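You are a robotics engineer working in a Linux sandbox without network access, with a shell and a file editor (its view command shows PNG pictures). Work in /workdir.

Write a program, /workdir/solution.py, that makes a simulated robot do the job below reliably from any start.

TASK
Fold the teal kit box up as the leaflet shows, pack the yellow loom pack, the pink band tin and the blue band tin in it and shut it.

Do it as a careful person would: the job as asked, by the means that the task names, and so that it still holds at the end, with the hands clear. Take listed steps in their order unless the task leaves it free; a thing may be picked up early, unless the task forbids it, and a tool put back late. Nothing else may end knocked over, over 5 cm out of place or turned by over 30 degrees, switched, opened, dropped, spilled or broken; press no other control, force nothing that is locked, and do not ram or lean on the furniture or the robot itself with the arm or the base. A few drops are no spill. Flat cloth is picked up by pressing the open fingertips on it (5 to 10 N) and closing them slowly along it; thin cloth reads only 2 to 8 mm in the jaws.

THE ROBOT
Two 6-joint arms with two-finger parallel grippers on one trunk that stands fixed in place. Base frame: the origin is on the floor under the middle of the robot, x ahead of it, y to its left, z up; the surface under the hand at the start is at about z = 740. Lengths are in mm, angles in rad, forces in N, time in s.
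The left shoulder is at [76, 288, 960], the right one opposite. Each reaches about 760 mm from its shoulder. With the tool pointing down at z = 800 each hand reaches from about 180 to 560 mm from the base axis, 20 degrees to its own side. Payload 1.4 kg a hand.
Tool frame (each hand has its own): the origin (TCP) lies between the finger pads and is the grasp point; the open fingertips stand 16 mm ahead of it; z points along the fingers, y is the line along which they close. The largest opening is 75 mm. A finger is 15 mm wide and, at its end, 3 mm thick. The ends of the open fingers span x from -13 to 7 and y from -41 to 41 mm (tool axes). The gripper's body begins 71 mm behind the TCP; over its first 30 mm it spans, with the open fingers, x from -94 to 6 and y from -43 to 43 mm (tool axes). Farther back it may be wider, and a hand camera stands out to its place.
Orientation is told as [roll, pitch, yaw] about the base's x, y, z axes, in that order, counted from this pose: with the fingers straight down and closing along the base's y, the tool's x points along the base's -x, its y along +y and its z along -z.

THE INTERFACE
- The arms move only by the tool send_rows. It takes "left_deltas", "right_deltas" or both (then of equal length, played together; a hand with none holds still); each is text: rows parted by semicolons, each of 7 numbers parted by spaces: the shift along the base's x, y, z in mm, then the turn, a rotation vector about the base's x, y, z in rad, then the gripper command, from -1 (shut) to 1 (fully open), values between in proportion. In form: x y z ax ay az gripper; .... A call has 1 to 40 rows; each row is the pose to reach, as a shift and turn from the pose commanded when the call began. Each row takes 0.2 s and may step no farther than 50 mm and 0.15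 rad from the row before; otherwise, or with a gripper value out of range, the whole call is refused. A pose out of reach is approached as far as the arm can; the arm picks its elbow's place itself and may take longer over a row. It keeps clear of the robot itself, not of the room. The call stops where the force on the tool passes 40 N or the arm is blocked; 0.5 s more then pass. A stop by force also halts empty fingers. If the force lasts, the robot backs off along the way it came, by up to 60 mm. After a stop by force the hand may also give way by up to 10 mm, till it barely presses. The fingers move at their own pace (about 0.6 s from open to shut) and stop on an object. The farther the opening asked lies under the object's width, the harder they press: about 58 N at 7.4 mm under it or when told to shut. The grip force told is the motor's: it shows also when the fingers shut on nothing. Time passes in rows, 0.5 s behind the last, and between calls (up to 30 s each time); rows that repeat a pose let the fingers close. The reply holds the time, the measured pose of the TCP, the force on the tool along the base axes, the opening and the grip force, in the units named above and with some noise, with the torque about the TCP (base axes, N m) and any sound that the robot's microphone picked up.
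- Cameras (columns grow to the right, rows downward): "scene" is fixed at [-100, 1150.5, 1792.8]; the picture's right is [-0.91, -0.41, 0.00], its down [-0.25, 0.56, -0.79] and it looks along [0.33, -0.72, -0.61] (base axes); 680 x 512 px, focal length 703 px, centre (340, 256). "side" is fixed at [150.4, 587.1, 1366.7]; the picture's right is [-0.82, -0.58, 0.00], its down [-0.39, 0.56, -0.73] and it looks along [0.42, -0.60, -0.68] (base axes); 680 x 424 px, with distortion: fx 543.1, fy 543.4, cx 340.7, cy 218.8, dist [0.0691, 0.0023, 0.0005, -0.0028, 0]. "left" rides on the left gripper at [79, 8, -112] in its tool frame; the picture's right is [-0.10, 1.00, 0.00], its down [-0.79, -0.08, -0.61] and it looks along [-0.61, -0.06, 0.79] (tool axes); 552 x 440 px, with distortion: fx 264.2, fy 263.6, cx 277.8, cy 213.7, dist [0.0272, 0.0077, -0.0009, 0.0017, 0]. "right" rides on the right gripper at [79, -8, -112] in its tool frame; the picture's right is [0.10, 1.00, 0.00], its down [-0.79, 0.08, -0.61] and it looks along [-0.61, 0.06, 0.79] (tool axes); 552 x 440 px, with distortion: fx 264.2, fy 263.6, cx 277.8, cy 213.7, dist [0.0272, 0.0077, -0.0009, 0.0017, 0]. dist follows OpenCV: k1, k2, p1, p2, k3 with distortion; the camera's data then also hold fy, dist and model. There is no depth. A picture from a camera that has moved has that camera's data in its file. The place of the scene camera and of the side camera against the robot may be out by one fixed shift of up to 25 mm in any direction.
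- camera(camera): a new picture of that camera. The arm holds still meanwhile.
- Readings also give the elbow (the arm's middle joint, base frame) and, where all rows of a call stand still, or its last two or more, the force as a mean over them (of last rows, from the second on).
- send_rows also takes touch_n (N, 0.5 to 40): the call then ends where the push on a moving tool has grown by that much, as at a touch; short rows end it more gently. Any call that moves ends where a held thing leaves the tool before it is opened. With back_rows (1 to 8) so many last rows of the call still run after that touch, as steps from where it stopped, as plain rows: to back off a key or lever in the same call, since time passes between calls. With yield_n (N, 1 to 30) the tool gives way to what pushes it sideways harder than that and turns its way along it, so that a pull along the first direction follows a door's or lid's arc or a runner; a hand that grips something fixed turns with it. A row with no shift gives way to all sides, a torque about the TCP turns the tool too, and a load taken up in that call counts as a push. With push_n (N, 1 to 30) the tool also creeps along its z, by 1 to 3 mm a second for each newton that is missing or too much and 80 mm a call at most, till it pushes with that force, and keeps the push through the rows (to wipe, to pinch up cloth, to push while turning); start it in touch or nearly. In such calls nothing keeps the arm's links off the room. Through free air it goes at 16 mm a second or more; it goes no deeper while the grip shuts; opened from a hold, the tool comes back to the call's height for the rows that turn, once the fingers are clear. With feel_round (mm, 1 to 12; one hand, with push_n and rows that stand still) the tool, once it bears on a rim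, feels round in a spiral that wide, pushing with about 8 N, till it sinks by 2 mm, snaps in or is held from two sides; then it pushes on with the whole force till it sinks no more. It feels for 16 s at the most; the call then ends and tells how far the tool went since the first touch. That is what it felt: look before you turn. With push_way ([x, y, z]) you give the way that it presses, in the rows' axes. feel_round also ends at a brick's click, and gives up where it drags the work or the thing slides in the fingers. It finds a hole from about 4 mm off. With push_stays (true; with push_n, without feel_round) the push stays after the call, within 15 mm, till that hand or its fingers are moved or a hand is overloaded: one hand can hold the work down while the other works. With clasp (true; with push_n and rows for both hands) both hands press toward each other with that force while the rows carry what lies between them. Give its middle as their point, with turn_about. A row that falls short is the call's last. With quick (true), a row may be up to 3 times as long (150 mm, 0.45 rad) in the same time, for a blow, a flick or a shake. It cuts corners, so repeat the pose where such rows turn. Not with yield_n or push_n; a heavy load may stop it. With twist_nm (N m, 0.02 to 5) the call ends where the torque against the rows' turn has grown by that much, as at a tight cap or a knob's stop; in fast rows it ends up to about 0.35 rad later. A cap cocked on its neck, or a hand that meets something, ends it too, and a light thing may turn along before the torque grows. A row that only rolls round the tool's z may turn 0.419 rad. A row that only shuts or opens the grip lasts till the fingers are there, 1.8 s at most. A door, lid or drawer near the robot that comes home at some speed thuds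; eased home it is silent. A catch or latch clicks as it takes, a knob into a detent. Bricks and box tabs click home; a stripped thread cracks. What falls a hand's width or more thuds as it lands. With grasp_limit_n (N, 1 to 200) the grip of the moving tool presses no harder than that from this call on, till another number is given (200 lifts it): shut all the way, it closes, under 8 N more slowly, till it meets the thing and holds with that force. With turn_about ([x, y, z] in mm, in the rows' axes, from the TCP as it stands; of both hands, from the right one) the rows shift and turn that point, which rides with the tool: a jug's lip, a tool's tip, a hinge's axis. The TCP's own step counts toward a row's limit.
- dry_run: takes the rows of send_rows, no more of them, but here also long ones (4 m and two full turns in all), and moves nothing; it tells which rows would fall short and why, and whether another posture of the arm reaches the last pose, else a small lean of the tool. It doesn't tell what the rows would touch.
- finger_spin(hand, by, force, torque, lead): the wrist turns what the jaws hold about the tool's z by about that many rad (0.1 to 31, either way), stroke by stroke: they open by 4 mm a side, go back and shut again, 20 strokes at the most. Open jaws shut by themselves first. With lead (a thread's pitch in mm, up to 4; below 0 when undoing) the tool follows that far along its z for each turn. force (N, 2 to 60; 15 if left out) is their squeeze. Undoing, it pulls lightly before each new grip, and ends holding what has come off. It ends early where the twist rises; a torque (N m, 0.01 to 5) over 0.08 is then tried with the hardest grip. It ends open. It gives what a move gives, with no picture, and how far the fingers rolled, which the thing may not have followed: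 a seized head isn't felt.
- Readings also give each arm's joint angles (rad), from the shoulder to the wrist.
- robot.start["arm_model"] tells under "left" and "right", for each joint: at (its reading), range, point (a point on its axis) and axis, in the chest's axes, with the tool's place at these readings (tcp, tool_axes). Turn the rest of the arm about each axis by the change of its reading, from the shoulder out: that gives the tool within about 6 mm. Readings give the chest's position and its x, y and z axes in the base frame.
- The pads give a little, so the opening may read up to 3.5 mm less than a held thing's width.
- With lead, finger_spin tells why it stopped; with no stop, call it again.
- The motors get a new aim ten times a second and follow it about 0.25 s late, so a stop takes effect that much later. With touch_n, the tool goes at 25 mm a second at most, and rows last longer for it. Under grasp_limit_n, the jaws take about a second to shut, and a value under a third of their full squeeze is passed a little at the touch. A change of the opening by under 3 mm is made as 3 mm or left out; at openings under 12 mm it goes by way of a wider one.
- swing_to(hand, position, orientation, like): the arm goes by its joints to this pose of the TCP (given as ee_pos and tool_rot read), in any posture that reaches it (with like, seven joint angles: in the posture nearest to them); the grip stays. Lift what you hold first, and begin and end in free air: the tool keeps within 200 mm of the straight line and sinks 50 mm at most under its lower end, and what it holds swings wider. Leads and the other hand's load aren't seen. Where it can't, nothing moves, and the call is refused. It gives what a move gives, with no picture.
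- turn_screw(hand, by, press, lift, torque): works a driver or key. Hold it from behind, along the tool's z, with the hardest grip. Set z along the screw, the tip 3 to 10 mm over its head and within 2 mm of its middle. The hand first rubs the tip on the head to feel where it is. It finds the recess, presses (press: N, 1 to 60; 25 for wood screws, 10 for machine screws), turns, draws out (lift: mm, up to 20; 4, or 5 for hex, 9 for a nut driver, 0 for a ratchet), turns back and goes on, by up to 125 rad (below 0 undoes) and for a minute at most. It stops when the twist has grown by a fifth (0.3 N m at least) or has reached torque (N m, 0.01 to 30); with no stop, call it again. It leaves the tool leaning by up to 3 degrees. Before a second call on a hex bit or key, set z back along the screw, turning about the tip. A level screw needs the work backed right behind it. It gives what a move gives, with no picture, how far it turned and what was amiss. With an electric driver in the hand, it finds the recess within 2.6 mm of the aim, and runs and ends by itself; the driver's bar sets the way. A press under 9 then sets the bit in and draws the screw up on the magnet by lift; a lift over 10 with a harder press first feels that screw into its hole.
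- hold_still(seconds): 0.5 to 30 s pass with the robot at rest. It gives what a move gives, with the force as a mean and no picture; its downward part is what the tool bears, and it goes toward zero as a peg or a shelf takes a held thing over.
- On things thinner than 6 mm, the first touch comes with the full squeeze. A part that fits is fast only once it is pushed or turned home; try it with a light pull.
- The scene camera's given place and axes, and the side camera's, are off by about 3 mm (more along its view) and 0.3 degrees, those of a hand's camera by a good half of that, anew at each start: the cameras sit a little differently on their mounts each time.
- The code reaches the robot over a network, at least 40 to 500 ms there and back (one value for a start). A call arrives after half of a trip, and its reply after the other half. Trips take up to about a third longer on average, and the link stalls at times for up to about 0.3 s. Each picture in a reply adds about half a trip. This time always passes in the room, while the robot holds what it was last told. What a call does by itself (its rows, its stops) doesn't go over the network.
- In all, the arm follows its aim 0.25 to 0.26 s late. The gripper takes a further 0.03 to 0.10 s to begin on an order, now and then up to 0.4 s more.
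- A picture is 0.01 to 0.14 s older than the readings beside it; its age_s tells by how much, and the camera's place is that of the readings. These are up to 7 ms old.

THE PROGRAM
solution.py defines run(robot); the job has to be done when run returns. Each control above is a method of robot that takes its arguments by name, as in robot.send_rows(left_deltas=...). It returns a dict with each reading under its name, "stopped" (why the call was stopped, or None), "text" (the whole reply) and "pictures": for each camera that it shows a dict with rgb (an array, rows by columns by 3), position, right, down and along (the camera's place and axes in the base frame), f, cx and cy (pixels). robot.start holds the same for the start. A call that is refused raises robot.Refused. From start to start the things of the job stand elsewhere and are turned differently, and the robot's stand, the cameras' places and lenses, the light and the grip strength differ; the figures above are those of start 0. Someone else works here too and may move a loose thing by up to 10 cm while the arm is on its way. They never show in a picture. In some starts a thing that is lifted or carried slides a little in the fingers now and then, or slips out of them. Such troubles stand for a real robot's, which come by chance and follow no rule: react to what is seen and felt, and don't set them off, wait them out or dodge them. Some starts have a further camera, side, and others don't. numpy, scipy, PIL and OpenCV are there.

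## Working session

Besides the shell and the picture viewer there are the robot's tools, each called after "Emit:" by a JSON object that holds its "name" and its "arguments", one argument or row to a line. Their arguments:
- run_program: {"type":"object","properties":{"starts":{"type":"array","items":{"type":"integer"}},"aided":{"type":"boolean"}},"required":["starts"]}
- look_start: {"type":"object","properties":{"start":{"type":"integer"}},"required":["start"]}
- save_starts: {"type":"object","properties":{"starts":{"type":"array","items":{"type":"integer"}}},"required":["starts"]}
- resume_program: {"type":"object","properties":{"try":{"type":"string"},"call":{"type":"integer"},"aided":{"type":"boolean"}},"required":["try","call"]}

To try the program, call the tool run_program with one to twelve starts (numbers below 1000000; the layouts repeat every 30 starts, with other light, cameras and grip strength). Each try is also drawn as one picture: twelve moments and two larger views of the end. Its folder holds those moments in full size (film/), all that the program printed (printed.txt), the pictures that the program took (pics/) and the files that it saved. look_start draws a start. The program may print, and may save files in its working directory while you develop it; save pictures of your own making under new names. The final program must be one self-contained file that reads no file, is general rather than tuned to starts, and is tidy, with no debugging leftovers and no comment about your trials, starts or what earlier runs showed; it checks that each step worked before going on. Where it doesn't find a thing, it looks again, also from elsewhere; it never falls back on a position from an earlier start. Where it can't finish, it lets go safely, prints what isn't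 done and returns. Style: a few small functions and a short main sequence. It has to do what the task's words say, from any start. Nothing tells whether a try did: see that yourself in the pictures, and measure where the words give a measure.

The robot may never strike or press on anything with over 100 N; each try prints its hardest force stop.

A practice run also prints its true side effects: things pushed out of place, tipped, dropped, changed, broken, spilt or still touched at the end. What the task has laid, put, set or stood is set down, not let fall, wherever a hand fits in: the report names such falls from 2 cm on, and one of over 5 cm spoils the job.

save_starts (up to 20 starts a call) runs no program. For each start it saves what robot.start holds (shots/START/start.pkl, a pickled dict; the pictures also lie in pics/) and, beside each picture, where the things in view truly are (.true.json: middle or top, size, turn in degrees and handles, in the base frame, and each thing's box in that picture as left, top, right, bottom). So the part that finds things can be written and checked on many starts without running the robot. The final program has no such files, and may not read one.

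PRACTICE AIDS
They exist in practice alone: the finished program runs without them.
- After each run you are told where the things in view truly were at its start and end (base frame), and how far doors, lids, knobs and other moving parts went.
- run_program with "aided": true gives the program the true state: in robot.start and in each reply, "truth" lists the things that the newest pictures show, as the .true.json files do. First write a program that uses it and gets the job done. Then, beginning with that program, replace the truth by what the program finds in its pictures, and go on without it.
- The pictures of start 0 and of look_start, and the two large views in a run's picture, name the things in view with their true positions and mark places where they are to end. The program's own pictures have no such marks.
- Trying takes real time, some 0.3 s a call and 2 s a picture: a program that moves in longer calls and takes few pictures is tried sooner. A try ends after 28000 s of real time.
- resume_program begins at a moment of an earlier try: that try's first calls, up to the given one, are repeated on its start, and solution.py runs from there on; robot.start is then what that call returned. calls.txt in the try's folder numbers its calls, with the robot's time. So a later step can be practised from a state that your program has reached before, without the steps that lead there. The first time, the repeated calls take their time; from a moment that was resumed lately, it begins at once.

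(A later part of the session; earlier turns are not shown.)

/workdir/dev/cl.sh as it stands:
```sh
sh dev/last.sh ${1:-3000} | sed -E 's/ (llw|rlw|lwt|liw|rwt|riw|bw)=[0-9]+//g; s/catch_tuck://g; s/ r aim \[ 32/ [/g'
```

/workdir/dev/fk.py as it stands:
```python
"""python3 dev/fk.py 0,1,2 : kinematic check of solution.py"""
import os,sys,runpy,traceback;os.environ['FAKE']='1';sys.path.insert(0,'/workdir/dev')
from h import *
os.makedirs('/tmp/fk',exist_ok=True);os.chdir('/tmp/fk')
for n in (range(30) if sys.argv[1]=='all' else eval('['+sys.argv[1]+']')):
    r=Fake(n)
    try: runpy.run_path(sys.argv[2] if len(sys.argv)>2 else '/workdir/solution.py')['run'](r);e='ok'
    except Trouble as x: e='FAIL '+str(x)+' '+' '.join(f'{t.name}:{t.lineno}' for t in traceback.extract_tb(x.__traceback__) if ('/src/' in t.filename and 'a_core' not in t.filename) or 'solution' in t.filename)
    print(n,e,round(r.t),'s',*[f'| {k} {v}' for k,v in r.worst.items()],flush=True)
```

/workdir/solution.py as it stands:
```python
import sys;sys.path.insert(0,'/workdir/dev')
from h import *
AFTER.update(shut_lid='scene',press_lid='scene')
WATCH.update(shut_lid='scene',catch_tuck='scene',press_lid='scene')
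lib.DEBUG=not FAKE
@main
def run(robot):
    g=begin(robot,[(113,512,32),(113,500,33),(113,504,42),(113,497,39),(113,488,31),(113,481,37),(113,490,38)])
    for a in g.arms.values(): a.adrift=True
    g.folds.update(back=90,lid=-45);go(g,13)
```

```bash
cd /workdir && sh dev/cl.sh 6000; cat src/e_walls.py src/f_sides.py
```

```text
runs/126_start42
== start42
[504] #13 | agreeing 387 [510] 0,1 -1 | agreeing 171 [522] 2,1 -1 | [524] > shut_lid | [526] 81 [ 108.1 103.8] at [ 31.1 107.6 104.2] F [0 0.1 0 ] w 70.4 | [527] 2,1 -1 l=-43 tf=71 | [529] 83 [ -9 151.3] at [ 32.1 -11.5 150.9] F [ 0.1 -1.8 0.5] w 70.4 | [530] 2,1 -1 l=20 tf=71 | [532] 84 [ 5 143.6] at [ 32.5 0.1 145.1] F [0.3 -1.4 0.6] w 38.4 | [533] 3,0 -2 l=20 tf=70 | [535] 87 [ 6.9 129.8] at [ 34.3 -3 127.6] F [0.3 0 -2.5] w 31.7 | [536] 3,0 -2 l=29 tf=93 | [538] 87 [ 1.6 121.7] at [ 36.7 -15.5 111.3] F [ 0.5 1.1 -2.4] w 26.9 | [539] 3,0 -2 l=43 tf=108 | [541] 87 [ -2.8 113.6] at [ 37.2 -22.9 98.6] F [ 0.5 1.7 -1.8] w 19.2 | [542] 3,0 -2 l=55 tf=128 | [544] 99 [ -2.8 113.6] at [ 36.3 -23.8 98.2] F [ 1.1 0.7 0.2] w 19.2 | [545] 3,0 -1 l=55 tf=128 | [549] 102 [ -20.3 92.7] at [ 39.5 -30.3 78 ] F [ 0.7 0.1 0.6] w 19.2 | [550] 8,12 -4 l=69 tf=118 | [552] 102 [ -22.1 89.5] at [ 39.9 -31.2 74.4] F [ 0.2 0.3 0.4] w 19.2 | [553] 8,12 -4 l=71 tf=116 | [555] 102 [ -23.7 86.3] at [ 40.8 -32.5 71.2] F [ 0.3 0.1 0.9] w 19.2 | [556] 9,12 -4 l=74 tf=114 | [558] 105 [ -37.5 53.5] at [ 40.1 -40.3 53.2] F [ -2.9 0.4 -10.1] w 33.6 | [559] 9,12 -4 l=91 tf=88 | [561] 108 [ -37.3 108.8] at [ 32.6 -36.5 108.3] F [ 0.2 0.3 0.1] w 33.6 | [562] 8,12 -4 l=91 tf=88 | [563] 8,12 -4 l=91 tf=88 | agreeing 260 {l: 84} [568] 0,-1 -1 l=91 tf=88 | [568] > press_lid | [570] press_lid:114 r aim [ 12 -36 91.] at [ 10.9 -35.6 91.6] F [0.1 0 0.1] w 19.8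 | [571] 0,-1 -1 l=91 tf=88 | [573] press_lid:115 r aim [ 12 -36 55.] at [ 17.1 -40.4 49.7] F [ 0.1 0 -8.8] w 19.8 | [574] 0,-1 -1 l=91 tf=88 | [577] 0,-1 -1 l=91 tf=88 | agreeing 413 {l: 84} [582] 1,-1 -1 l=91 tf=88


# ---------------------------------------------------------------- the front and back walls

def flip(rig, crease, y, length, grip):
    """Raises a flat flap on the left by the grip of one finger pad on its edge, and pinches it.
    The hand is turned so that the pad meets the edge with its lowest corner."""
    turned = hand(yaw=-12, out=4, front=3.5)

    def pad(reach, height):
        return shift(crease + reach, y, height + lowest(turned)) @ turned @ shift(0, 27.5)

    def lead(*keys, step=4):
        """The right hand, which holds the card down, pushes against the left so that the card stays."""
        holding = [(rig.aim(RIGHT), None, (push[0] / 2, 0, -18)) for _, _, push in keys]
        rig.together({LEFT: keys, RIGHT: holding}, step)

    def stroke(force):
        rig.move(LEFT, (pad(length + 10, 12), 55, FREE), step=20, wait=0)
        rig.move(LEFT, pad(length + 9, 1), (pad(length + 8, -1), None, (0, 0, -2)), step=4)
        table = (rig.tip(LEFT) - pad(0, 0))[2, 3]

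        def arc(angle, force, under=0):
            across = min(angle / 10, 1.5)
            push = (-force * cos(angle) - across * sin(angle), 0, across * cos(angle) - force * sin(angle))
            return pad(length * cos(angle), table + length * sin(angle) - under), None, push

        lead((pad(length, table), None, (-2, 0, -2)), (pad(length, table), None, (-force, 0, -2)))
        off = -3 - (rig.tip(LEFT) - pad(length, 0))[0, 3]
        rig.box = rig.box @ shift(off * (abs(off) < 9))
        lead(arc(0, force), arc(15, force), arc(32, force))
        return arc(45, 4, 2), arc(58, 2, 4), arc(72, 1, 9)

    for force in (9, 11):
        rig.move(LEFT, (pad(length + 10, 50), 55, FREE), step=35, wait=0)
        # The first stroke only sets the edge off the table, so that the second takes it higher on the pad.
        stroke(force)
        lead((pad(length, 22), None, FREE), step=12)
        lead(*stroke(force - 2), step=5)
        lead((shift(-15) @ grip, None, FREE), (grip, 4, FREE), (grip, 0, FREE), (grip, 0, FREE), step=7)
        if 0.5 < rig.arms[LEFT].opening < 3:
            return
    raise Trouble("a flap did not come off the table")


def drop_flap(rig):
    aim = rig.aim(LEFT)
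    rig.move(LEFT, (aim, None, FREE), (shift(14) @ aim, 50), back(shift(25) @ aim, 45), wait=0)


def start_back_wall(rig, goal):
    """Lifts the lid by a wing, takes the box to `goal` and there bends the back wall half way up."""
    grip = hand(77.2, 158, 20, 0, 6, 0)

    def held(wall, lid):
        return shift(0, 51 + 50 * cos(wall), 50 * sin(wall)) @ rx(lid) @ shift(0, -101) @ grip

    press_on(rig, 58, np.interp(rig.box[:2, 3].sum(), (520, 570), (120, 80)))
    flip(rig, 77.2, 168, 41.3, grip)
    rig.folds["wing", LEFT] = 43
    lift_off(rig, RIGHT)
    stand_aside(rig, RIGHT)
    rig.move(LEFT, *[seen_from(rig, LEFT, blend(rig.box, goal, share ** 2)) @ held(15 * share, 56 * share)
                     for share in np.linspace(0, 1, 8)])
    rig.box = goal @ shift(0, -4)
    press_on(rig, 60, -5)
    rig.move(LEFT, (held(45, 56), None, (0, -0.5, 0.5)), (held(65, 56), None, (0, -1.5, 0.5)), (held(85, 56), None, (0, -2.2, 0)))
    rig.move(LEFT, (held(60, 52), None, FREE), held(38, 42), wait=0)
    drop_flap(rig)
    lift_off(rig, RIGHT)


def start_front_wall(rig):
    """Bends the front wall by its ear, far enough for a finger to get behind its edge."""
    grip, crease = hand(83.3, -77, 22, 0, 6, np.interp(rig.box[0, 3], (385, 415), (8, 14))), shift(0, -51)

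    def held(wall):
        return crease @ rx(-wall) @ inv(crease) @ grip

    rig.move(LEFT, hand(140, -20, 110, 0, 6, 6), step=30, wait=0)
    press_on(rig, 60, -5)
    flip(rig, 83.3, -69, 46.5, grip)
    rig.folds["front ear", LEFT] = 45
    rig.move(LEFT, held(14), held(28), held(46), wait=2)
    rig.move(LEFT, held(22), wait=0)
    drop_flap(rig)
    lift_off(rig, RIGHT)


def fold_back_wall(rig):
    """Pushes the back wall so far over that it springs back to upright. The finger starts behind
    the lid, since it would bend the ear if it came behind the wall while that leans back."""
    def finger(y, z, ahead=0, down=0, out=50):
        return hand(64, y, z, 0, out, 3), 0, (0, -ahead, -down)

    rig.move(LEFT, hand(*READY), step=30, wait=0)
    press_on(rig, 155, 0)
    rig.move(LEFT, (hand(180, 100, 70, 0, 35, 20), 0), hand(150, 112, 14, 0, 39, 16), step=25, wait=0)
    rig.move(LEFT, finger(112, 14), finger(105, 35), finger(85, 55, 0.7), finger(60, 65, 1.2), finger(46, 62, 1.5))
    rig.move(LEFT, finger(48, 42, 2.2), finger(38, 40, 2.6), finger(26, 36, 2.8, 1), finger(18, 28, 2.8, 2.5, 44),
             finger(14, 20, 3.8, 6, 30), finger(11, 13, 4.2, 8, 18), step=8)
    for force in range(9, 30):
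        _, y, z = rig.tip(LEFT)[:3, 3]
        if np.degrees(np.arctan2(z, y - 51)) > 152:
            break
        rig.move(LEFT, finger(11, 13, min(3 + force / 7, 5), force, 18))
    rig.move(LEFT, finger(14, 20, 3, 6, 25), finger(16, 28, 1, 2, 40), finger(30, 38), finger(50, 42), finger(72, 40),
             hand(160, 85, 45, 0, 38, 17), wait=0)
    rig.move(LEFT, hand(190, 70, 70, 0, 35, 20), hand(*READY), step=25, wait=0)
    lift_off(rig, RIGHT)
    rig.folds.update({("wing", LEFT): 35, ("front ear", LEFT): 38, ("back ear", LEFT): -20, ("back ear", RIGHT): -20})


def raise_front_wall(rig):
    """Pushes the front wall upright with one finger and takes the box by it."""
    def pad(wall, radius=49, under=10, front=16):
        return hand(52, -51 - radius * cos(wall), radius * sin(wall) - under, 90, 38 + wall / 9, front) @ shift(0, -18)

    rig.move(LEFT, (hand(*READY), 36), step=30, wait=0)
    press(rig, on_card(hand(56, 9, front=42), 44), 44, 15)
    rig.move(LEFT, shift(45, 0, 55) @ pad(15, 62), shift(z=30) @ pad(15, 62), pad(15, 62), step=20, wait=0)
    rig.move(LEFT, *[(pad(wall), None, (0, 1.5, 0.5)) for wall in (18, 30, 45, 60, 72)], (pad(90, 44, 10, 5), None, (0, 2.4, 0)), step=7)
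    rig.folds["front"] = 90
    clamp(rig, LEFT, hand(52, -51, 36, 90, 48))
    lift_off(rig, RIGHT)


# ---------------------------------------------------------------- the ears and the side walls

def fold_back_ear(rig, side):
    """Sweeps the ear round against its wall, with the fingertip low so that the wall stays up."""
    sweep = [hand(x, y, z, 0, out, front) for x, y, z, out, front in (
        (175, 105, 60, 35, 20), (104, 105, 14, 46, 16), (105, 74, 13, 46, 16), (115, 54, 11, 44, 18), (115, 36, 11, 42, 20),
        (103, 20, 10, 40, 30), (86, 12, 9, 34, 40), (66, 15, 9, 26, 45), (52, 26, 9, 22, 45))]
    clear = hand(47, 12, 14, 0, 22, 45), hand(65, 0, 65, 0, 25, 40)
    rig.move(side, (hand(185, 0, 70, 45, 35, 15), 0, FREE), *sweep[:2], step=25, wait=0)
    rig.move(side, *sweep[2:6], step=10)
    if rig.tip(side)[1, 3] < 35:
        rig.move(side, *sweep[6:], step=10, wait=0)
    else:
        # The ear of a wall that leans forward digs into the flap. The last push leans the wall back.
        rig.move(side, sweep[3], hand(150, 50, 60, 0, 40, 25), hand(130, 0, 70, 0, 35, 35), *clear[::-1], step=15, wait=0)
    rig.move(side, (hand(47, 38, 9, 0, 22, 45), None, (0, 1, 0)), step=10, wait=2)
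    rig.move(side, (clear[0], None, FREE), clear[1], step=15, wait=0)
    rig.folds["back ear", side] = 88
    look(rig, side, ("back ear", side))
    if rig.folds["back ear", side] < 30:
        raise Trouble("a back ear did not come round")
    rig.folds["back ear", side] = 88


def fold_front_ear(rig, side):
    """Sweeps the ear round against the wall that the other hand holds."""
    sweep = [hand(x, y, z, yaw, 36, front) for x, y, z, yaw, front in (
        (160, -60, 80, 70, 8), (135, -97, 55, 70, 0), (112, -95, 22, 70, 0), (114, -55, 22, 70, 4), (112, -36, 22, 70, 8),
        (101, -22, 22, 70, 12), (84, -15, 22, 72, 12), (64, -17, 22, 76, 12), (49, -25, 22, 80, 8), (42, -36, 22, 84, 5))]
    rig.move(side, (sweep[0], 0, FREE), *sweep[1:3], step=25, wait=0)
    rig.move(side, *sweep[3:-1], (sweep[-1], None, (-1, -2.5, 0)), step=10, wait=2)
    rig.move(side, (hand(44, -20, 30, 80, 36, 12), None, FREE), hand(70, -15, 75, 70, 36, 12), step=15, wait=0)
    rig.folds["front ear", side] = 88


def roll_side(rig, side):
    """Raises a side flap, rolls it over the ears and pinches the double wall together."""
    def inner(x, z, out, width=0, inward=0, up=0):
        return hand(x, -4, z, 0, out, 31) @ shift(0, -width / 2), width, (-inward, 0, up)

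    def outer(x, z, out, width, up=0):
        return hand(x, -4, z, 0, out, 31) @ shift(0, width / 2), width, (0, 0, up)

    def under(wall, top):
        """A point of the inner wall's underside at these angles of the creases."""
        return (85.7 + 50 * cos(wall) + 4.7 * cos(wall + top / 2) + 30 * cos(wall + top),
                0.75 + 50 * sin(wall) + 4.7 * sin(wall + top / 2) + 30 * sin(wall + top))

    grip, rig.heard = rig.aim(-side), ""
    rig.move(side, inner(205, 70, 35), inner(205, 12, 45), step=25, wait=0)
    rig.move(-side, (grip, None, FREE), shift(85, 0, 6) @ ry(5) @ shift(-85) @ grip, step=8)
    rig.move(side, inner(178, 12, 45), step=10, wait=0)
    rig.move(-side, grip, (grip, None, (0, 0, -15)), step=8)
    rig.folds.update({("outer", side): 45, ("top", side): 35, ("inner", side): 35})
    rig.move(side, inner(165, 25, 45), inner(*under(30, 18), 45, 0, 0.5, 0.5), inner(*under(50, 28), 42, 0, 1),
             inner(*under(70, 35), 35, 0, 1.3))
    rig.move(side, inner(*under(88, 45), 30, 20, 1.5, -0.5), inner(*under(91, 70), 30, 42, 1, -1.5),
             inner(53, 50, 30, 42, 0.5, -2), inner(55, 35, 20, 36, 0, -2), inner(64, 24, 8, 24, 0, -1.5), step=10)
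    pinch = outer(87, 22, -3, 17), outer(87, 22, 4, 12, 0.5), outer(86.5, 22, 12, 0, 0.5), outer(84, 22, 0, 0, -2)
    rig.together({side: pinch, -side: [(grip, None, (0, 0, -force)) for force in (6, 6, 6, 15)]}, step=6, wait=2)
    if not 4 < rig.arms[side].opening < 7.5:
        raise Trouble("a side wall did not roll over")
    rig.box = rig.box @ shift(side * (rig.tip(side)[0, 3] - 83.3))
    if rig.box[1, 3] > 185:
        carry(rig, spot(385, 175, 10), side)
    # Leaning the shut fingers inward shears the inner wall down, so that its tabs enter their slots.
    rig.move(side, outer(84, 22, -16, 0, -5), step=6, wait=2)
    rig.move(side, outer(84, 22, -16, 0), inner(76, 22, -12, 26), inner(71, 26, 0, 26), inner(71, 70, 5, 26), step=15, wait=0)


def lock_side(rig, side):
    """Presses on the top of a double wall till its tabs click into the floor; the other hand lets go."""
    def tip(z, force=0):
        return shift(83, 0, z) @ rz(30 if side == RIGHT else 0) @ hand(yaw=90, front=26), 0, (0, 0, -force)

    rig.move(side, tip(80), tip(60), step=20, wait=0)
    rig.move(side, tip(53), tip(53, 14), step=4)
    if "click" not in rig.heard:
        let_go(rig)
    if "click" not in rig.heard:
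        # The ear of a back wall that leans holds the top up.
        behind = [hand(175, 100, 60, 0, 35, 20), hand(140, 100, 50, 0, 42, 14), hand(62, 90, 44, 0, 50, 3)]
        rig.move(-side, (behind[0], 0), *behind[1:], step=25, wait=0)
        rig.move(-side, hand(62, 64, 44, 0, 50, 3), (hand(62, 58, 44, 0, 50, 3), None, (0, -3.5, 0)), step=6)
        rig.move(side, tip(53, 5), tip(53, 14), tip(53, 5), tip(53, 24))
        rig.move(-side, (behind[2], None, FREE), *behind[1::-1], step=25, wait=0)
    lift_off(rig, side)
    rig.move(side, hand(*READY), step=30, wait=0)
    if "click" not in rig.heard:
        raise Trouble("the tabs of a side wall did not click")
    rig.folds.update({"back": 90, ("outer", side): 90, ("top", side): 90, ("inner", side): 90})
```

```bash
cd /workdir && ls -d runs/* | tail -3 && cat dev/full.py && cp dev/full.py solution.py && cp -r src bak/src_126 && timeout 560 python3 dev/fk.py 4,13,15,16,18,21,25
```

```text
runs/124_start33
runs/125_start33
runs/126_start42
import sys;sys.path.insert(0,'/workdir/dev')
from h import *
AFTER.update(roll_side='scene',lock_side='scene',crease_wing='scene',put='',take='')
lib.DEBUG=not FAKE
@main
def run(robot):
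    go(begin(robot))
4 ok 675 s | roll_side:69l wrist38 | roll_side:70l wrist38 | lock_side:78l wrist60 | lock_side:79l wrist55 | lift_off:30l wrist55
13 ok 654 s | roll_side:69l wrist37 | roll_side:70l wrist37 | lock_side:78l wrist60 | lock_side:79l wrist55 | lift_off:30l wrist55
15 ok 658 s | roll_side:69l wrist37 | roll_side:70l wrist37 | lock_side:78l wrist60 | lock_side:79l wrist55 | lift_off:30l wrist55
16 ok 656 s | roll_side:69l wrist37 | roll_side:70l wrist37 | lock_side:78l wrist60 | lock_side:79l wrist55 | lift_off:30l wrist55
18 ok 658 s | roll_side:69l wrist37 | roll_side:70l wrist37 | lock_side:78l wrist60 | lock_side:79l wrist55 | lift_off:30l wrist55 | take:110r beam27 | take:114r beam28 | take:115r beam28
21 ok 656 s | raise_front_wall:121l beam31 | roll_side:69l wrist43 | roll_side:70l wrist43 | lock_side:78l wrist65 | lock_side:79l wrist59 | lift_off:30l wrist59
25 ok 657 s | roll_side:69l wrist37 | roll_side:70l wrist37 | lock_side:78l wrist60 | lock_side:79l wrist55 | lift_off:30l wrist55
```

Emit:
{"name": "run_program", "arguments": {
  "starts": [34,43,45,46,47,48,49,51,54,55],
  "aided": true
}}

```text
start 34: the program ran to its end; ended at 928 s after 635 calls; force stops 0; side effects: none; picture: runs/127_start34/film.png
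truly, at the start (base frame, mm): teal kit box middle [405.0, 92.0, 741.0], turned -60.0 degrees; yellow loom pack middle [477.0, -282.0, 759.0], turned 165.0 degrees; teal kit box inside top [409.0, 94.0, 742.0], turned -60.0 degrees; pink band tin middle [515.0, -137.0, 759.0], turned 165.0 degrees; blue band tin middle [496.0, -210.0, 758.0], turned 165.0 degrees; teal kit box left front ear middle [288.0, 147.0, 741.0], turned to 0.0 degrees (shut 90.0, open 0.0); teal kit box front wall middle [340.0, 55.0, 741.0], turned to 0.0 degrees (shut 90.0, open 0.0); teal kit box left outer wall middle [350.0, 188.0, 741.0], turned to -0.0 degrees (shut 90.0, open 0.0); teal kit box left wall top middle [336.0, 212.0, 741.0], turned to -0.0 degrees (shut 90.0, open 0.0); teal kit box left inner wall middle [323.0, 235.0, 741.0], turned to -0.0 degrees (shut 90.0, open 0.0); party goods board middle [496.0, -210.0, 745.0], turned 165.0 degrees; teal kit box left back ear middle [417.0, 221.0, 741.0], turned to -0.0 degrees (shut 90.0, open 0.0); teal kit box back wall middle [471.0, 130.0, 741.0], turned to -0.1 degrees (shut 90.0, open 0.0); teal kit box right front ear middle [394.0, -36.0, 741.0], turned to 0.0 degrees (shut 90.0, open 0.0); teal kit box right outer wall middle [461.0, -4.0, 741.0], turned to 0.0 degrees (shut 90.0, open 0.0); teal kit box right inner wall middle [488.0, -51.0, 741.0], turned to -0.1 degrees (shut 90.0, open 0.0)
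truly, at the end (base frame, mm): teal kit box middle [397.0, 56.0, 741.0], turned -93.0 degrees; teal kit box inside top [401.0, 56.0, 742.0], turned -93.0 degrees; pink band tin middle [393.0, 102.0, 751.0], turned -91.0 degrees; blue band tin middle [397.0, 10.0, 751.0], turned -76.0 degrees; teal kit box right wall top middle [393.0, -28.0, 791.0], turned to 92.1 degrees (shut 90.0, open 0.0); teal kit box left wall top middle [401.0, 140.0, 791.0], turned to 95.5 degrees (shut 90.0, open 0.0); teal kit box right front ear middle [363.0, -26.0, 765.0], turned to 89.4 degrees (shut 90.0, open 0.0); teal kit box left front ear middle [371.0, 141.0, 765.0], turned to 89.4 degrees (shut 90.0, open 0.0); teal kit box right outer wall middle [393.0, -30.0, 766.0], turned to 89.5 degrees (shut 90.0, open 0.0); teal kit box right inner wall middle [393.0, -25.0, 767.0], turned to 87.0 degrees (shut 90.0, open 0.0); teal kit box right lid wing middle [392.0, -21.0, 771.0], turned to 92.7 degrees (shut 90.0, open 0.0); teal kit box left outer wall middle [401.0, 142.0, 766.0], turned to 89.5 degrees (shut 90.0, open 0.0); teal kit box left inner wall middle [401.0, 137.0, 766.0], turned to 83.7 degrees (shut 90.0, open 0.0); teal kit box left lid wing middle [399.0, 132.0, 771.0], turned to 94.8 degrees (shut 90.0, open 0.0); party goods board middle [496.0, -209.0, 744.0], turned 166.0 degrees; teal kit box right back ear middle [421.0, -29.0, 764.0], turned to 89.5 degrees (shut 90.0, open 0.0)
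truly, parts that move: teal kit box left front ear turns from 90 (shut) to 0 (open) degrees: 0 at the start, 0 to 172 on the way, 89.4 at the end; teal kit box front wall turns from 90 (shut) to 0 (open) degrees: 0 at the start, 0 to 90.8 on the way, 89.3 at the end; teal kit box left outer wall turns from 90 (shut) to 0 (open) degrees: -0 at the start, -0 to 90.5 on the way, 89.5 at the end; teal kit box left wall top turns from 90 (shut) to 0 (open) degrees: -0 at the start, -0.3 to 103.1 on the way, 95.5 at the end; teal kit box left inner wall turns from 90 (shut) to 0 (open) degrees: -0 at the start, -0 to 99 on the way, 83.7 at the end; teal kit box left back ear turns from 90 (shut) to 0 (open) degrees: -0 at the start, -42.4 to 167.3 on the way, 89.5 at the end; teal kit box back wall turns from 90 (shut) to 0 (open) degrees: -0.1 at the start, -0.2 to 157.1 on the way, 91.2 at the end; teal kit box right front ear turns from 90 (shut) to 0 (open) degrees: 0 at the start, 0 to 172 on the way, 89.4 at the end
finished
Trying to shut the lid: the lid stands at 45 degrees
at close:90 check:9
Trying to shut the lid: the lid stands at 47 degrees
at close:92 check:9

start 43: the program ran to its end; ended at 951 s after 564 calls; force stops 0; side effects: none; picture: runs/127_start43/film.png
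truly, at the start (base frame, mm): teal kit box middle [280.0, 148.0, 741.0], turned -106.0 degrees; yellow loom pack middle [472.0, -222.0, 758.0], turned -112.0 degrees; teal kit box inside top [284.0, 146.0, 742.0], turned -106.0 degrees; pink band tin middle [333.0, -166.0, 757.0], turned -112.0 degrees; blue band tin middle [402.0, -194.0, 757.0], turned -112.0 degrees; teal kit box back wall middle [353.0, 127.0, 741.0], turned to -0.0 degrees (shut 90.0, open 0.0); party goods board middle [402.0, -194.0, 744.0], turned -112.0 degrees; teal kit box right back ear middle [323.0, 26.0, 741.0], turned to 0.0 degrees (shut 90.0, open 0.0); teal kit box front wall middle [208.0, 168.0, 741.0], turned to 0.0 degrees (shut 90.0, open 0.0); teal kit box left back ear middle [381.0, 229.0, 741.0], turned to 0.0 degrees (shut 90.0, open 0.0); teal kit box right outer wall middle [250.0, 41.0, 741.0], turned to -0.0 degrees (shut 90.0, open 0.0); teal kit box lid middle [425.0, 106.0, 741.0], turned to -0.0 degrees (shut 90.0, open 0.0); teal kit box left outer wall middle [311.0, 254.0, 741.0], turned to -0.0 degrees (shut 90.0, open 0.0); teal kit box right inner wall middle [235.0, -11.0, 741.0], turned to -0.0 degrees (shut 90.0, open 0.0); teal kit box right wall top middle [242.0, 14.0, 741.0], turned to -0.0 degrees (shut 90.0, open 0.0); teal kit box left wall top middle [318.0, 281.0, 741.0], turned to -0.0 degrees (shut 90.0, open 0.0)
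truly, at the end (base frame, mm): teal kit box middle [407.0, 56.0, 741.0], turned -94.0 degrees; yellow loom pack middle [405.0, 57.0, 752.0], turned 176.0 degrees; teal kit box inside top [411.0, 55.0, 742.0], turned -94.0 degrees; pink band tin middle [410.0, 102.0, 751.0], turned 24.0 degrees; blue band tin middle [405.0, 8.0, 751.0], turned 5.0 degrees; party goods board middle [402.0, -194.0, 744.0], turned -112.0 degrees; teal kit box right wall top middle [402.0, -28.0, 791.0], turned to 89.8 degrees (shut 90.0, open 0.0); teal kit box left wall top middle [413.0, 139.0, 791.0], turned to 95.0 degrees (shut 90.0, open 0.0); teal kit box left front ear middle [383.0, 141.0, 765.0], turned to 89.4 degrees (shut 90.0, open 0.0); teal kit box right outer wall middle [402.0, -30.0, 766.0], turned to 89.5 degrees (shut 90.0, open 0.0); teal kit box left outer wall middle [413.0, 141.0, 766.0], turned to 89.5 degrees (shut 90.0, open 0.0); teal kit box right inner wall middle [402.0, -25.0, 767.0], turned to 89.3 degrees (shut 90.0, open 0.0); teal kit box right lid wing middle [402.0, -20.0, 771.0], turned to 94.0 degrees (shut 90.0, open 0.0); teal kit box left inner wall middle [412.0, 136.0, 766.0], turned to 84.2 degrees (shut 90.0, open 0.0); teal kit box left lid wing middle [411.0, 131.0, 771.0], turned to 96.1 degrees (shut 90.0, open 0.0); teal kit box right back ear middle [431.0, -30.0, 764.0], turned to 89.4 degrees (shut 90.0, open 0.0)
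truly, parts that move: teal kit box back wall turns from 90 (shut) to 0 (open) degrees: -0 at the start, -0 to 155.4 on the way, 91.2 at the end; teal kit box right back ear turns from 90 (shut) to 0 (open) degrees: 0 at the start, -33.9 to 172 on the way, 89.4 at the end; teal kit box front wall turns from 90 (shut) to 0 (open) degrees: 0 at the start, 0 to 90.8 on the way, 89.3 at the end; teal kit box left back ear turns from 90 (shut) to 0 (open) degrees: 0 at the start, -33.8 to 165.4 on the way, 89.5 at the end; teal kit box right outer wall turns from 90 (shut) to 0 (open) degrees: -0 at the start, -0 to 90.5 on the way, 89.5 at the end; teal kit box lid turns from 90 (shut) to 0 (open) degrees: -0 at the start, -84.8 to 91.2 on the way, 91.1 at the end; teal kit box left outer wall turns from 90 (shut) to 0 (open) degrees: -0 at the start, -0 to 90.5 on the way, 89.5 at the end; teal kit box right inner wall turns from 90 (shut) to 0 (open) degrees: -0 at the start, -0 to 103.7 on the way, 89.3 at the end
finished

start 45: the program ran to its end; ended at 717 s after 561 calls; force stops 0; side effects: none; picture: runs/127_start45/film.png
truly, at the start (base frame, mm): teal kit box middle [307.0, 38.0, 741.0], turned -106.0 degrees; yellow loom pack middle [382.0, -238.0, 758.0], turned -12.0 degrees; teal kit box inside top [311.0, 37.0, 742.0], turned -106.0 degrees; pink band tin middle [352.0, -385.0, 757.0], turned -12.0 degrees; blue band tin middle [367.0, -311.0, 757.0], turned -12.0 degrees; teal kit box right outer wall middle [277.0, -69.0, 741.0], turned to -0.0 degrees (shut 90.0, open 0.0); teal kit box right front ear middle [207.0, -43.0, 741.0], turned to -0.0 degrees (shut 90.0, open 0.0); teal kit box right wall top middle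 [269.0, -95.0, 741.0], turned to -0.0 degrees (shut 90.0, open 0.0); teal kit box front wall middle [234.0, 59.0, 741.0], turned to 0.0 degrees (shut 90.0, open 0.0); teal kit box right back ear middle [350.0, -83.0, 741.0], turned to 0.0 degrees (shut 90.0, open 0.0); teal kit box right inner wall middle [262.0, -121.0, 741.0], turned to -0.0 degrees (shut 90.0, open 0.0); teal kit box back wall middle [380.0, 18.0, 741.0], turned to -0.0 degrees (shut 90.0, open 0.0); party goods board middle [367.0, -311.0, 744.0], turned -12.0 degrees; teal kit box right lid wing middle [428.0, -95.0, 741.0], turned to 0.0 degrees (shut 90.0, open 0.0); teal kit box left outer wall middle [337.0, 145.0, 741.0], turned to -0.0 degrees (shut 90.0, open 0.0); teal kit box left front ear middle [264.0, 160.0, 741.0], turned to -0.0 degrees (shut 90.0, open 0.0)
truly, at the end (base frame, mm): teal kit box middle [397.0, 59.0, 741.0], turned -93.0 degrees; yellow loom pack middle [392.0, 60.0, 752.0], turned -2.0 degrees; teal kit box inside top [401.0, 59.0, 742.0], turned -93.0 degrees; pink band tin middle [394.0, 103.0, 751.0], turned 137.0 degrees; blue band tin middle [392.0, 12.0, 751.0], turned 120.0 degrees; party goods board middle [367.0, -311.0, 744.0], turned -12.0 degrees; teal kit box right wall top middle [393.0, -25.0, 791.0], turned to 88.1 degrees (shut 90.0, open 0.0); teal kit box left wall top middle [401.0, 143.0, 791.0], turned to 94.6 degrees (shut 90.0, open 0.0); teal kit box left front ear middle [372.0, 144.0, 765.0], turned to 89.4 degrees (shut 90.0, open 0.0); teal kit box right front ear middle [363.0, -23.0, 765.0], turned to 89.4 degrees (shut 90.0, open 0.0); teal kit box right outer wall middle [393.0, -27.0, 766.0], turned to 89.5 degrees (shut 90.0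, open 0.0); teal kit box left outer wall middle [401.0, 145.0, 766.0], turned to 89.5 degrees (shut 90.0, open 0.0); teal kit box right inner wall middle [393.0, -22.0, 767.0], turned to 91.1 degrees (shut 90.0, open 0.0); teal kit box left inner wall middle [401.0, 140.0, 766.0], turned to 84.5 degrees (shut 90.0, open 0.0); teal kit box left lid wing middle [400.0, 135.0, 771.0], turned to 93.0 degrees (shut 90.0, open 0.0); teal kit box right lid wing middle [392.0, -16.0, 771.0], turned to 96.4 degrees (shut 90.0, open 0.0)
truly, parts that move: teal kit box right outer wall turns from 90 (shut) to 0 (open) degrees: -0 at the start, -0 to 90.5 on the way, 89.5 at the end; teal kit box right front ear turns from 90 (shut) to 0 (open) degrees: -0 at the start, -0 to 172 on the way, 89.4 at the end; teal kit box right wall top turns from 90 (shut) to 0 (open) degrees: -0 at the start, -0.4 to 88.2 on the way, 88.1 at the end; teal kit box front wall turns from 90 (shut) to 0 (open) degrees: 0 at the start, 0 to 90.9 on the way, 89.3 at the end; teal kit box right back ear turns from 90 (shut) to 0 (open) degrees: 0 at the start, -39.2 to 172 on the way, 89.4 at the end; teal kit box right inner wall turns from 90 (shut) to 0 (open) degrees: -0 at the start, -0 to 110.4 on the way, 91.1 at the end; teal kit box back wall turns from 90 (shut) to 0 (open) degrees: -0 at the start, -0 to 156.4 on the way, 91.2 at the end; teal kit box right lid wing turns from 90 (shut) to 0 (open) degrees: 0 at the start, -0.5 to 172 on the way, 96.4 at the end
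finished

start 46: the program ran to its end; ended at 746 s after 594 calls; force stops 0; side effects: none; picture: runs/127_start46/film.png
truly, at the start (base frame, mm): teal kit box middle [335.0, 74.0, 741.0], turned -56.0 degrees; yellow loom pack middle [287.0, -222.0, 758.0], turned 34.0 degrees; teal kit box inside top [338.0, 77.0, 742.0], turned -56.0 degrees; pink band tin middle [370.0, -347.0, 757.0], turned 34.0 degrees; blue band tin middle [328.0, -285.0, 757.0], turned 34.0 degrees; teal kit box front wall middle [272.0, 32.0, 741.0], turned to 0.0 degrees (shut 90.0, open 0.0); teal kit box right front ear middle [332.0, -55.0, 741.0], turned to -0.0 degrees (shut 90.0, open 0.0); party goods board middle [328.0, -285.0, 744.0], turned 34.0 degrees; teal kit box right outer wall middle [396.0, -18.0, 741.0], turned to -0.0 degrees (shut 90.0, open 0.0); teal kit box left front ear middle [214.0, 120.0, 741.0], turned to -0.0 degrees (shut 90.0, open 0.0); teal kit box right wall top middle [412.0, -40.0, 741.0], turned to -0.0 degrees (shut 90.0, open 0.0); teal kit box right inner wall middle [427.0, -63.0, 741.0], turned to -0.0 degrees (shut 90.0, open 0.0); teal kit box left outer wall middle [273.0, 166.0, 741.0], turned to -0.0 degrees (shut 90.0, open 0.0); teal kit box back wall middle [398.0, 117.0, 741.0], turned to -0.0 degrees (shut 90.0, open 0.0); teal kit box right back ear middle [455.0, 28.0, 741.0], turned to 0.0 degrees (shut 90.0, open 0.0); teal kit box left wall top middle [257.0, 189.0, 741.0], turned to -0.0 degrees (shut 90.0, open 0.0)
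truly, at the end (base frame, mm): teal kit box middle [397.0, 60.0, 741.0], turned -93.0 degrees; yellow loom pack middle [396.0, 59.0, 752.0], turned -2.0 degrees; teal kit box inside top [401.0, 60.0, 742.0], turned -93.0 degrees; party goods board middle [329.0, -285.0, 744.0], turned 34.0 degrees; teal kit box right wall top middle [392.0, -23.0, 791.0], turned to 89.4 degrees (shut 90.0, open 0.0); teal kit box left wall top middle [401.0, 144.0, 791.0], turned to 95.0 degrees (shut 90.0, open 0.0); teal kit box right front ear middle [363.0, -22.0, 765.0], turned to 89.4 degrees (shut 90.0, open 0.0); teal kit box left front ear middle [372.0, 145.0, 765.0], turned to 89.4 degrees (shut 90.0, open 0.0); teal kit box right outer wall middle [392.0, -26.0, 766.0], turned to 89.5 degrees (shut 90.0, open 0.0); teal kit box right inner wall middle [393.0, -21.0, 767.0], turned to 89.7 degrees (shut 90.0, open 0.0); teal kit box right lid wing middle [392.0, -17.0, 771.0], turned to 91.1 degrees (shut 90.0, open 0.0); teal kit box left outer wall middle [401.0, 146.0, 766.0], turned to 89.5 degrees (shut 90.0, open 0.0); teal kit box left lid wing middle [400.0, 138.0, 771.0], turned to 89.7 degrees (shut 90.0, open 0.0); teal kit box left inner wall middle [401.0, 141.0, 766.0], turned to 84.1 degrees (shut 90.0, open 0.0); teal kit box right back ear middle [421.0, -25.0, 764.0], turned to 89.4 degrees (shut 90.0, open 0.0); teal kit box left back ear middle [429.0, 142.0, 764.0], turned to 89.5 degrees (shut 90.0, open 0.0)
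truly, parts that move: teal kit box front wall turns from 90 (shut) to 0 (open) degrees: 0 at the start, 0 to 90.7 on the way, 89.3 at the end; teal kit box right front ear turns from 90 (shut) to 0 (open) degrees: -0 at the start, -0 to 172 on the way, 89.4 at the end; teal kit box right outer wall turns from 90 (shut) to 0 (open) degrees: -0 at the start, -0 to 90.6 on the way, 89.5 at the end; teal kit box left front ear turns from 90 (shut) to 0 (open) degrees: -0 at the start, -0 to 172 on the way, 89.4 at the end; teal kit box right wall top turns from 90 (shut) to 0 (open) degrees: -0 at the start, -0.4 to 89.6 on the way, 89.4 at the end; teal kit box right inner wall turns from 90 (shut) to 0 (open) degrees: -0 at the start, -0 to 107 on the way, 89.7 at the end; teal kit box left outer wall turns from 90 (shut) to 0 (open) degrees: -0 at the start, -0.1 to 90.5 on the way, 89.5 at the end; teal kit box back wall turns from 90 (shut) to 0 (open) degrees: -0 at the start, -0 to 156.6 on the way, 91.2 at the end
finished

start 47: the program ran to its end; ended at 876 s after 580 calls; force stops 0; side effects: none; picture: runs/127_start47/film.png
truly, at the start (base frame, mm): teal kit box middle [348.0, 111.0, 741.0], turned -73.0 degrees; yellow loom pack middle [376.0, -240.0, 758.0], turned 85.0 degrees; teal kit box inside top [352.0, 112.0, 742.0], turned -73.0 degrees; pink band tin middle [526.0, -254.0, 757.0], turned 85.0 degrees; blue band tin middle [451.0, -247.0, 757.0], turned 85.0 degrees; teal kit box front wall middle [275.0, 89.0, 741.0], turned to 0.0 degrees (shut 90.0, open 0.0); teal kit box right front ear middle [308.0, -11.0, 741.0], turned to -0.0 degrees (shut 90.0, open 0.0); party goods board middle [451.0, -247.0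, 744.0], turned 85.0 degrees; teal kit box right outer wall middle [380.0, 5.0, 741.0], turned to -0.0 degrees (shut 90.0, open 0.0); teal kit box right wall top middle [388.0, -21.0, 741.0], turned to -0.0 degrees (shut 90.0, open 0.0); teal kit box right inner wall middle [396.0, -46.0, 741.0], turned to -0.0 degrees (shut 90.0, open 0.0); teal kit box left front ear middle [246.0, 190.0, 741.0], turned to -0.0 degrees (shut 90.0, open 0.0); teal kit box back wall middle [421.0, 134.0, 741.0], turned to -0.0 degrees (shut 90.0, open 0.0); teal kit box right back ear middle [450.0, 32.0, 741.0], turned to 0.0 degrees (shut 90.0, open 0.0); teal kit box left outer wall middle [315.0, 217.0, 741.0], turned to -0.0 degrees (shut 90.0, open 0.0); teal kit box left wall top middle [307.0, 244.0, 741.0], turned to -0.0 degrees (shut 90.0, open 0.0)
truly, at the end (base frame, mm): teal kit box middle [382.0, 69.0, 741.0], turned -85.0 degrees; yellow loom pack middle [376.0, -240.0, 758.0], turned 85.0 degrees; teal kit box inside top [386.0, 69.0, 742.0], turned -85.0 degrees; pink band tin middle [526.0, -254.0, 757.0], turned 85.0 degrees; blue band tin middle [451.0, -247.0, 757.0], turned 85.0 degrees; party goods board middle [451.0, -247.0, 744.0], turned 85.0 degrees; teal kit box left wall top middle [374.0, 152.0, 791.0], turned to 95.2 degrees (shut 90.0, open 0.0); teal kit box right wall top middle [389.0, -14.0, 791.0], turned to 94.8 degrees (shut 90.0, open 0.0); teal kit box right front ear middle [360.0, -17.0, 765.0], turned to 89.4 degrees (shut 90.0, open 0.0); teal kit box left lid wing middle [451.0, 152.0, 840.0], turned to 94.5 degrees (shut 90.0, open 0.0); teal kit box left front ear middle [345.0, 150.0, 765.0], turned to 89.4 degrees (shut 90.0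, open 0.0); teal kit box left outer wall middle [374.0, 155.0, 766.0], turned to 89.5 degrees (shut 90.0, open 0.0); teal kit box right outer wall middle [389.0, -17.0, 766.0], turned to 89.5 degrees (shut 90.0, open 0.0); teal kit box right inner wall middle [389.0, -12.0, 766.0], turned to 84.4 degrees (shut 90.0, open 0.0); teal kit box left inner wall middle [374.0, 150.0, 766.0], turned to 83.9 degrees (shut 90.0, open 0.0); teal kit box right lid wing middle [465.0, 0.0, 840.0], turned to 94.1 degrees (shut 90.0, open 0.0)
truly, parts that move: teal kit box front wall turns from 90 (shut) to 0 (open) degrees: 0 at the start, 0 to 90.4 on the way, 89.3 at the end; teal kit box right front ear turns from 90 (shut) to 0 (open) degrees: -0 at the start, -0 to 172 on the way, 89.4 at the end; teal kit box right outer wall turns from 90 (shut) to 0 (open) degrees: -0 at the start, -0.3 to 90.5 on the way, 89.5 at the end; teal kit box right wall top turns from 90 (shut) to 0 (open) degrees: -0 at the start, -0.4 to 101.7 on the way, 94.8 at the end; teal kit box right inner wall turns from 90 (shut) to 0 (open) degrees: -0 at the start, -0 to 102.2 on the way, 84.4 at the end; teal kit box left front ear turns from 90 (shut) to 0 (open) degrees: -0 at the start, -0 to 172 on the way, 89.4 at the end; teal kit box back wall turns from 90 (shut) to 0 (open) degrees: -0 at the start, -0 to 157.9 on the way, 89.2 at the end; teal kit box right back ear turns from 90 (shut) to 0 (open) degrees: 0 at the start, -46.2 to 172 on the way, 89.4 at the end
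NOT DONE pack the yellow loom pack
at pack:75 take:108
at pack:75 take:108
at pack:75 take:108
at pack:75 take:108

start 48: the program ran to its end; ended at 742 s after 583 calls; force stops 0; side effects: none; picture: runs/127_start48/film.png
truly, at the start (base frame, mm): teal kit box middle [318.0, 115.0, 741.0], turned -107.0 degrees; yellow loom pack middle [420.0, -313.0, 758.0], turned -121.0 degrees; teal kit box inside top [322.0, 114.0, 742.0], turned -107.0 degrees; pink band tin middle [291.0, -236.0, 757.0], turned -121.0 degrees; blue band tin middle [355.0, -275.0, 757.0], turned -121.0 degrees; party goods board middle [355.0, -275.0, 744.0], turned -121.0 degrees; teal kit box right outer wall middle [285.0, 9.0, 741.0], turned to -0.0 degrees (shut 90.0, open 0.0); teal kit box right front ear middle [216.0, 37.0, 741.0], turned to -0.0 degrees (shut 90.0, open 0.0); teal kit box right wall top middle [277.0, -17.0, 741.0], turned to -0.0 degrees (shut 90.0, open 0.0); teal kit box front wall middle [246.0, 138.0, 741.0], turned to 0.0 degrees (shut 90.0, open 0.0); teal kit box right inner wall middle [270.0, -42.0, 741.0], turned to -0.0 degrees (shut 90.0, open 0.0); teal kit box right back ear middle [358.0, -7.0, 741.0], turned to 0.0 degrees (shut 90.0, open 0.0); teal kit box back wall middle [391.0, 93.0, 741.0], turned to -0.0 degrees (shut 90.0, open 0.0); teal kit box left front ear middle [278.0, 238.0, 741.0], turned to -0.0 degrees (shut 90.0, open 0.0); teal kit box right lid wing middle [436.0, -21.0, 741.0], turned to 0.0 degrees (shut 90.0, open 0.0); teal kit box left outer wall middle [351.0, 222.0, 741.0], turned to -0.0 degrees (shut 90.0, open 0.0)
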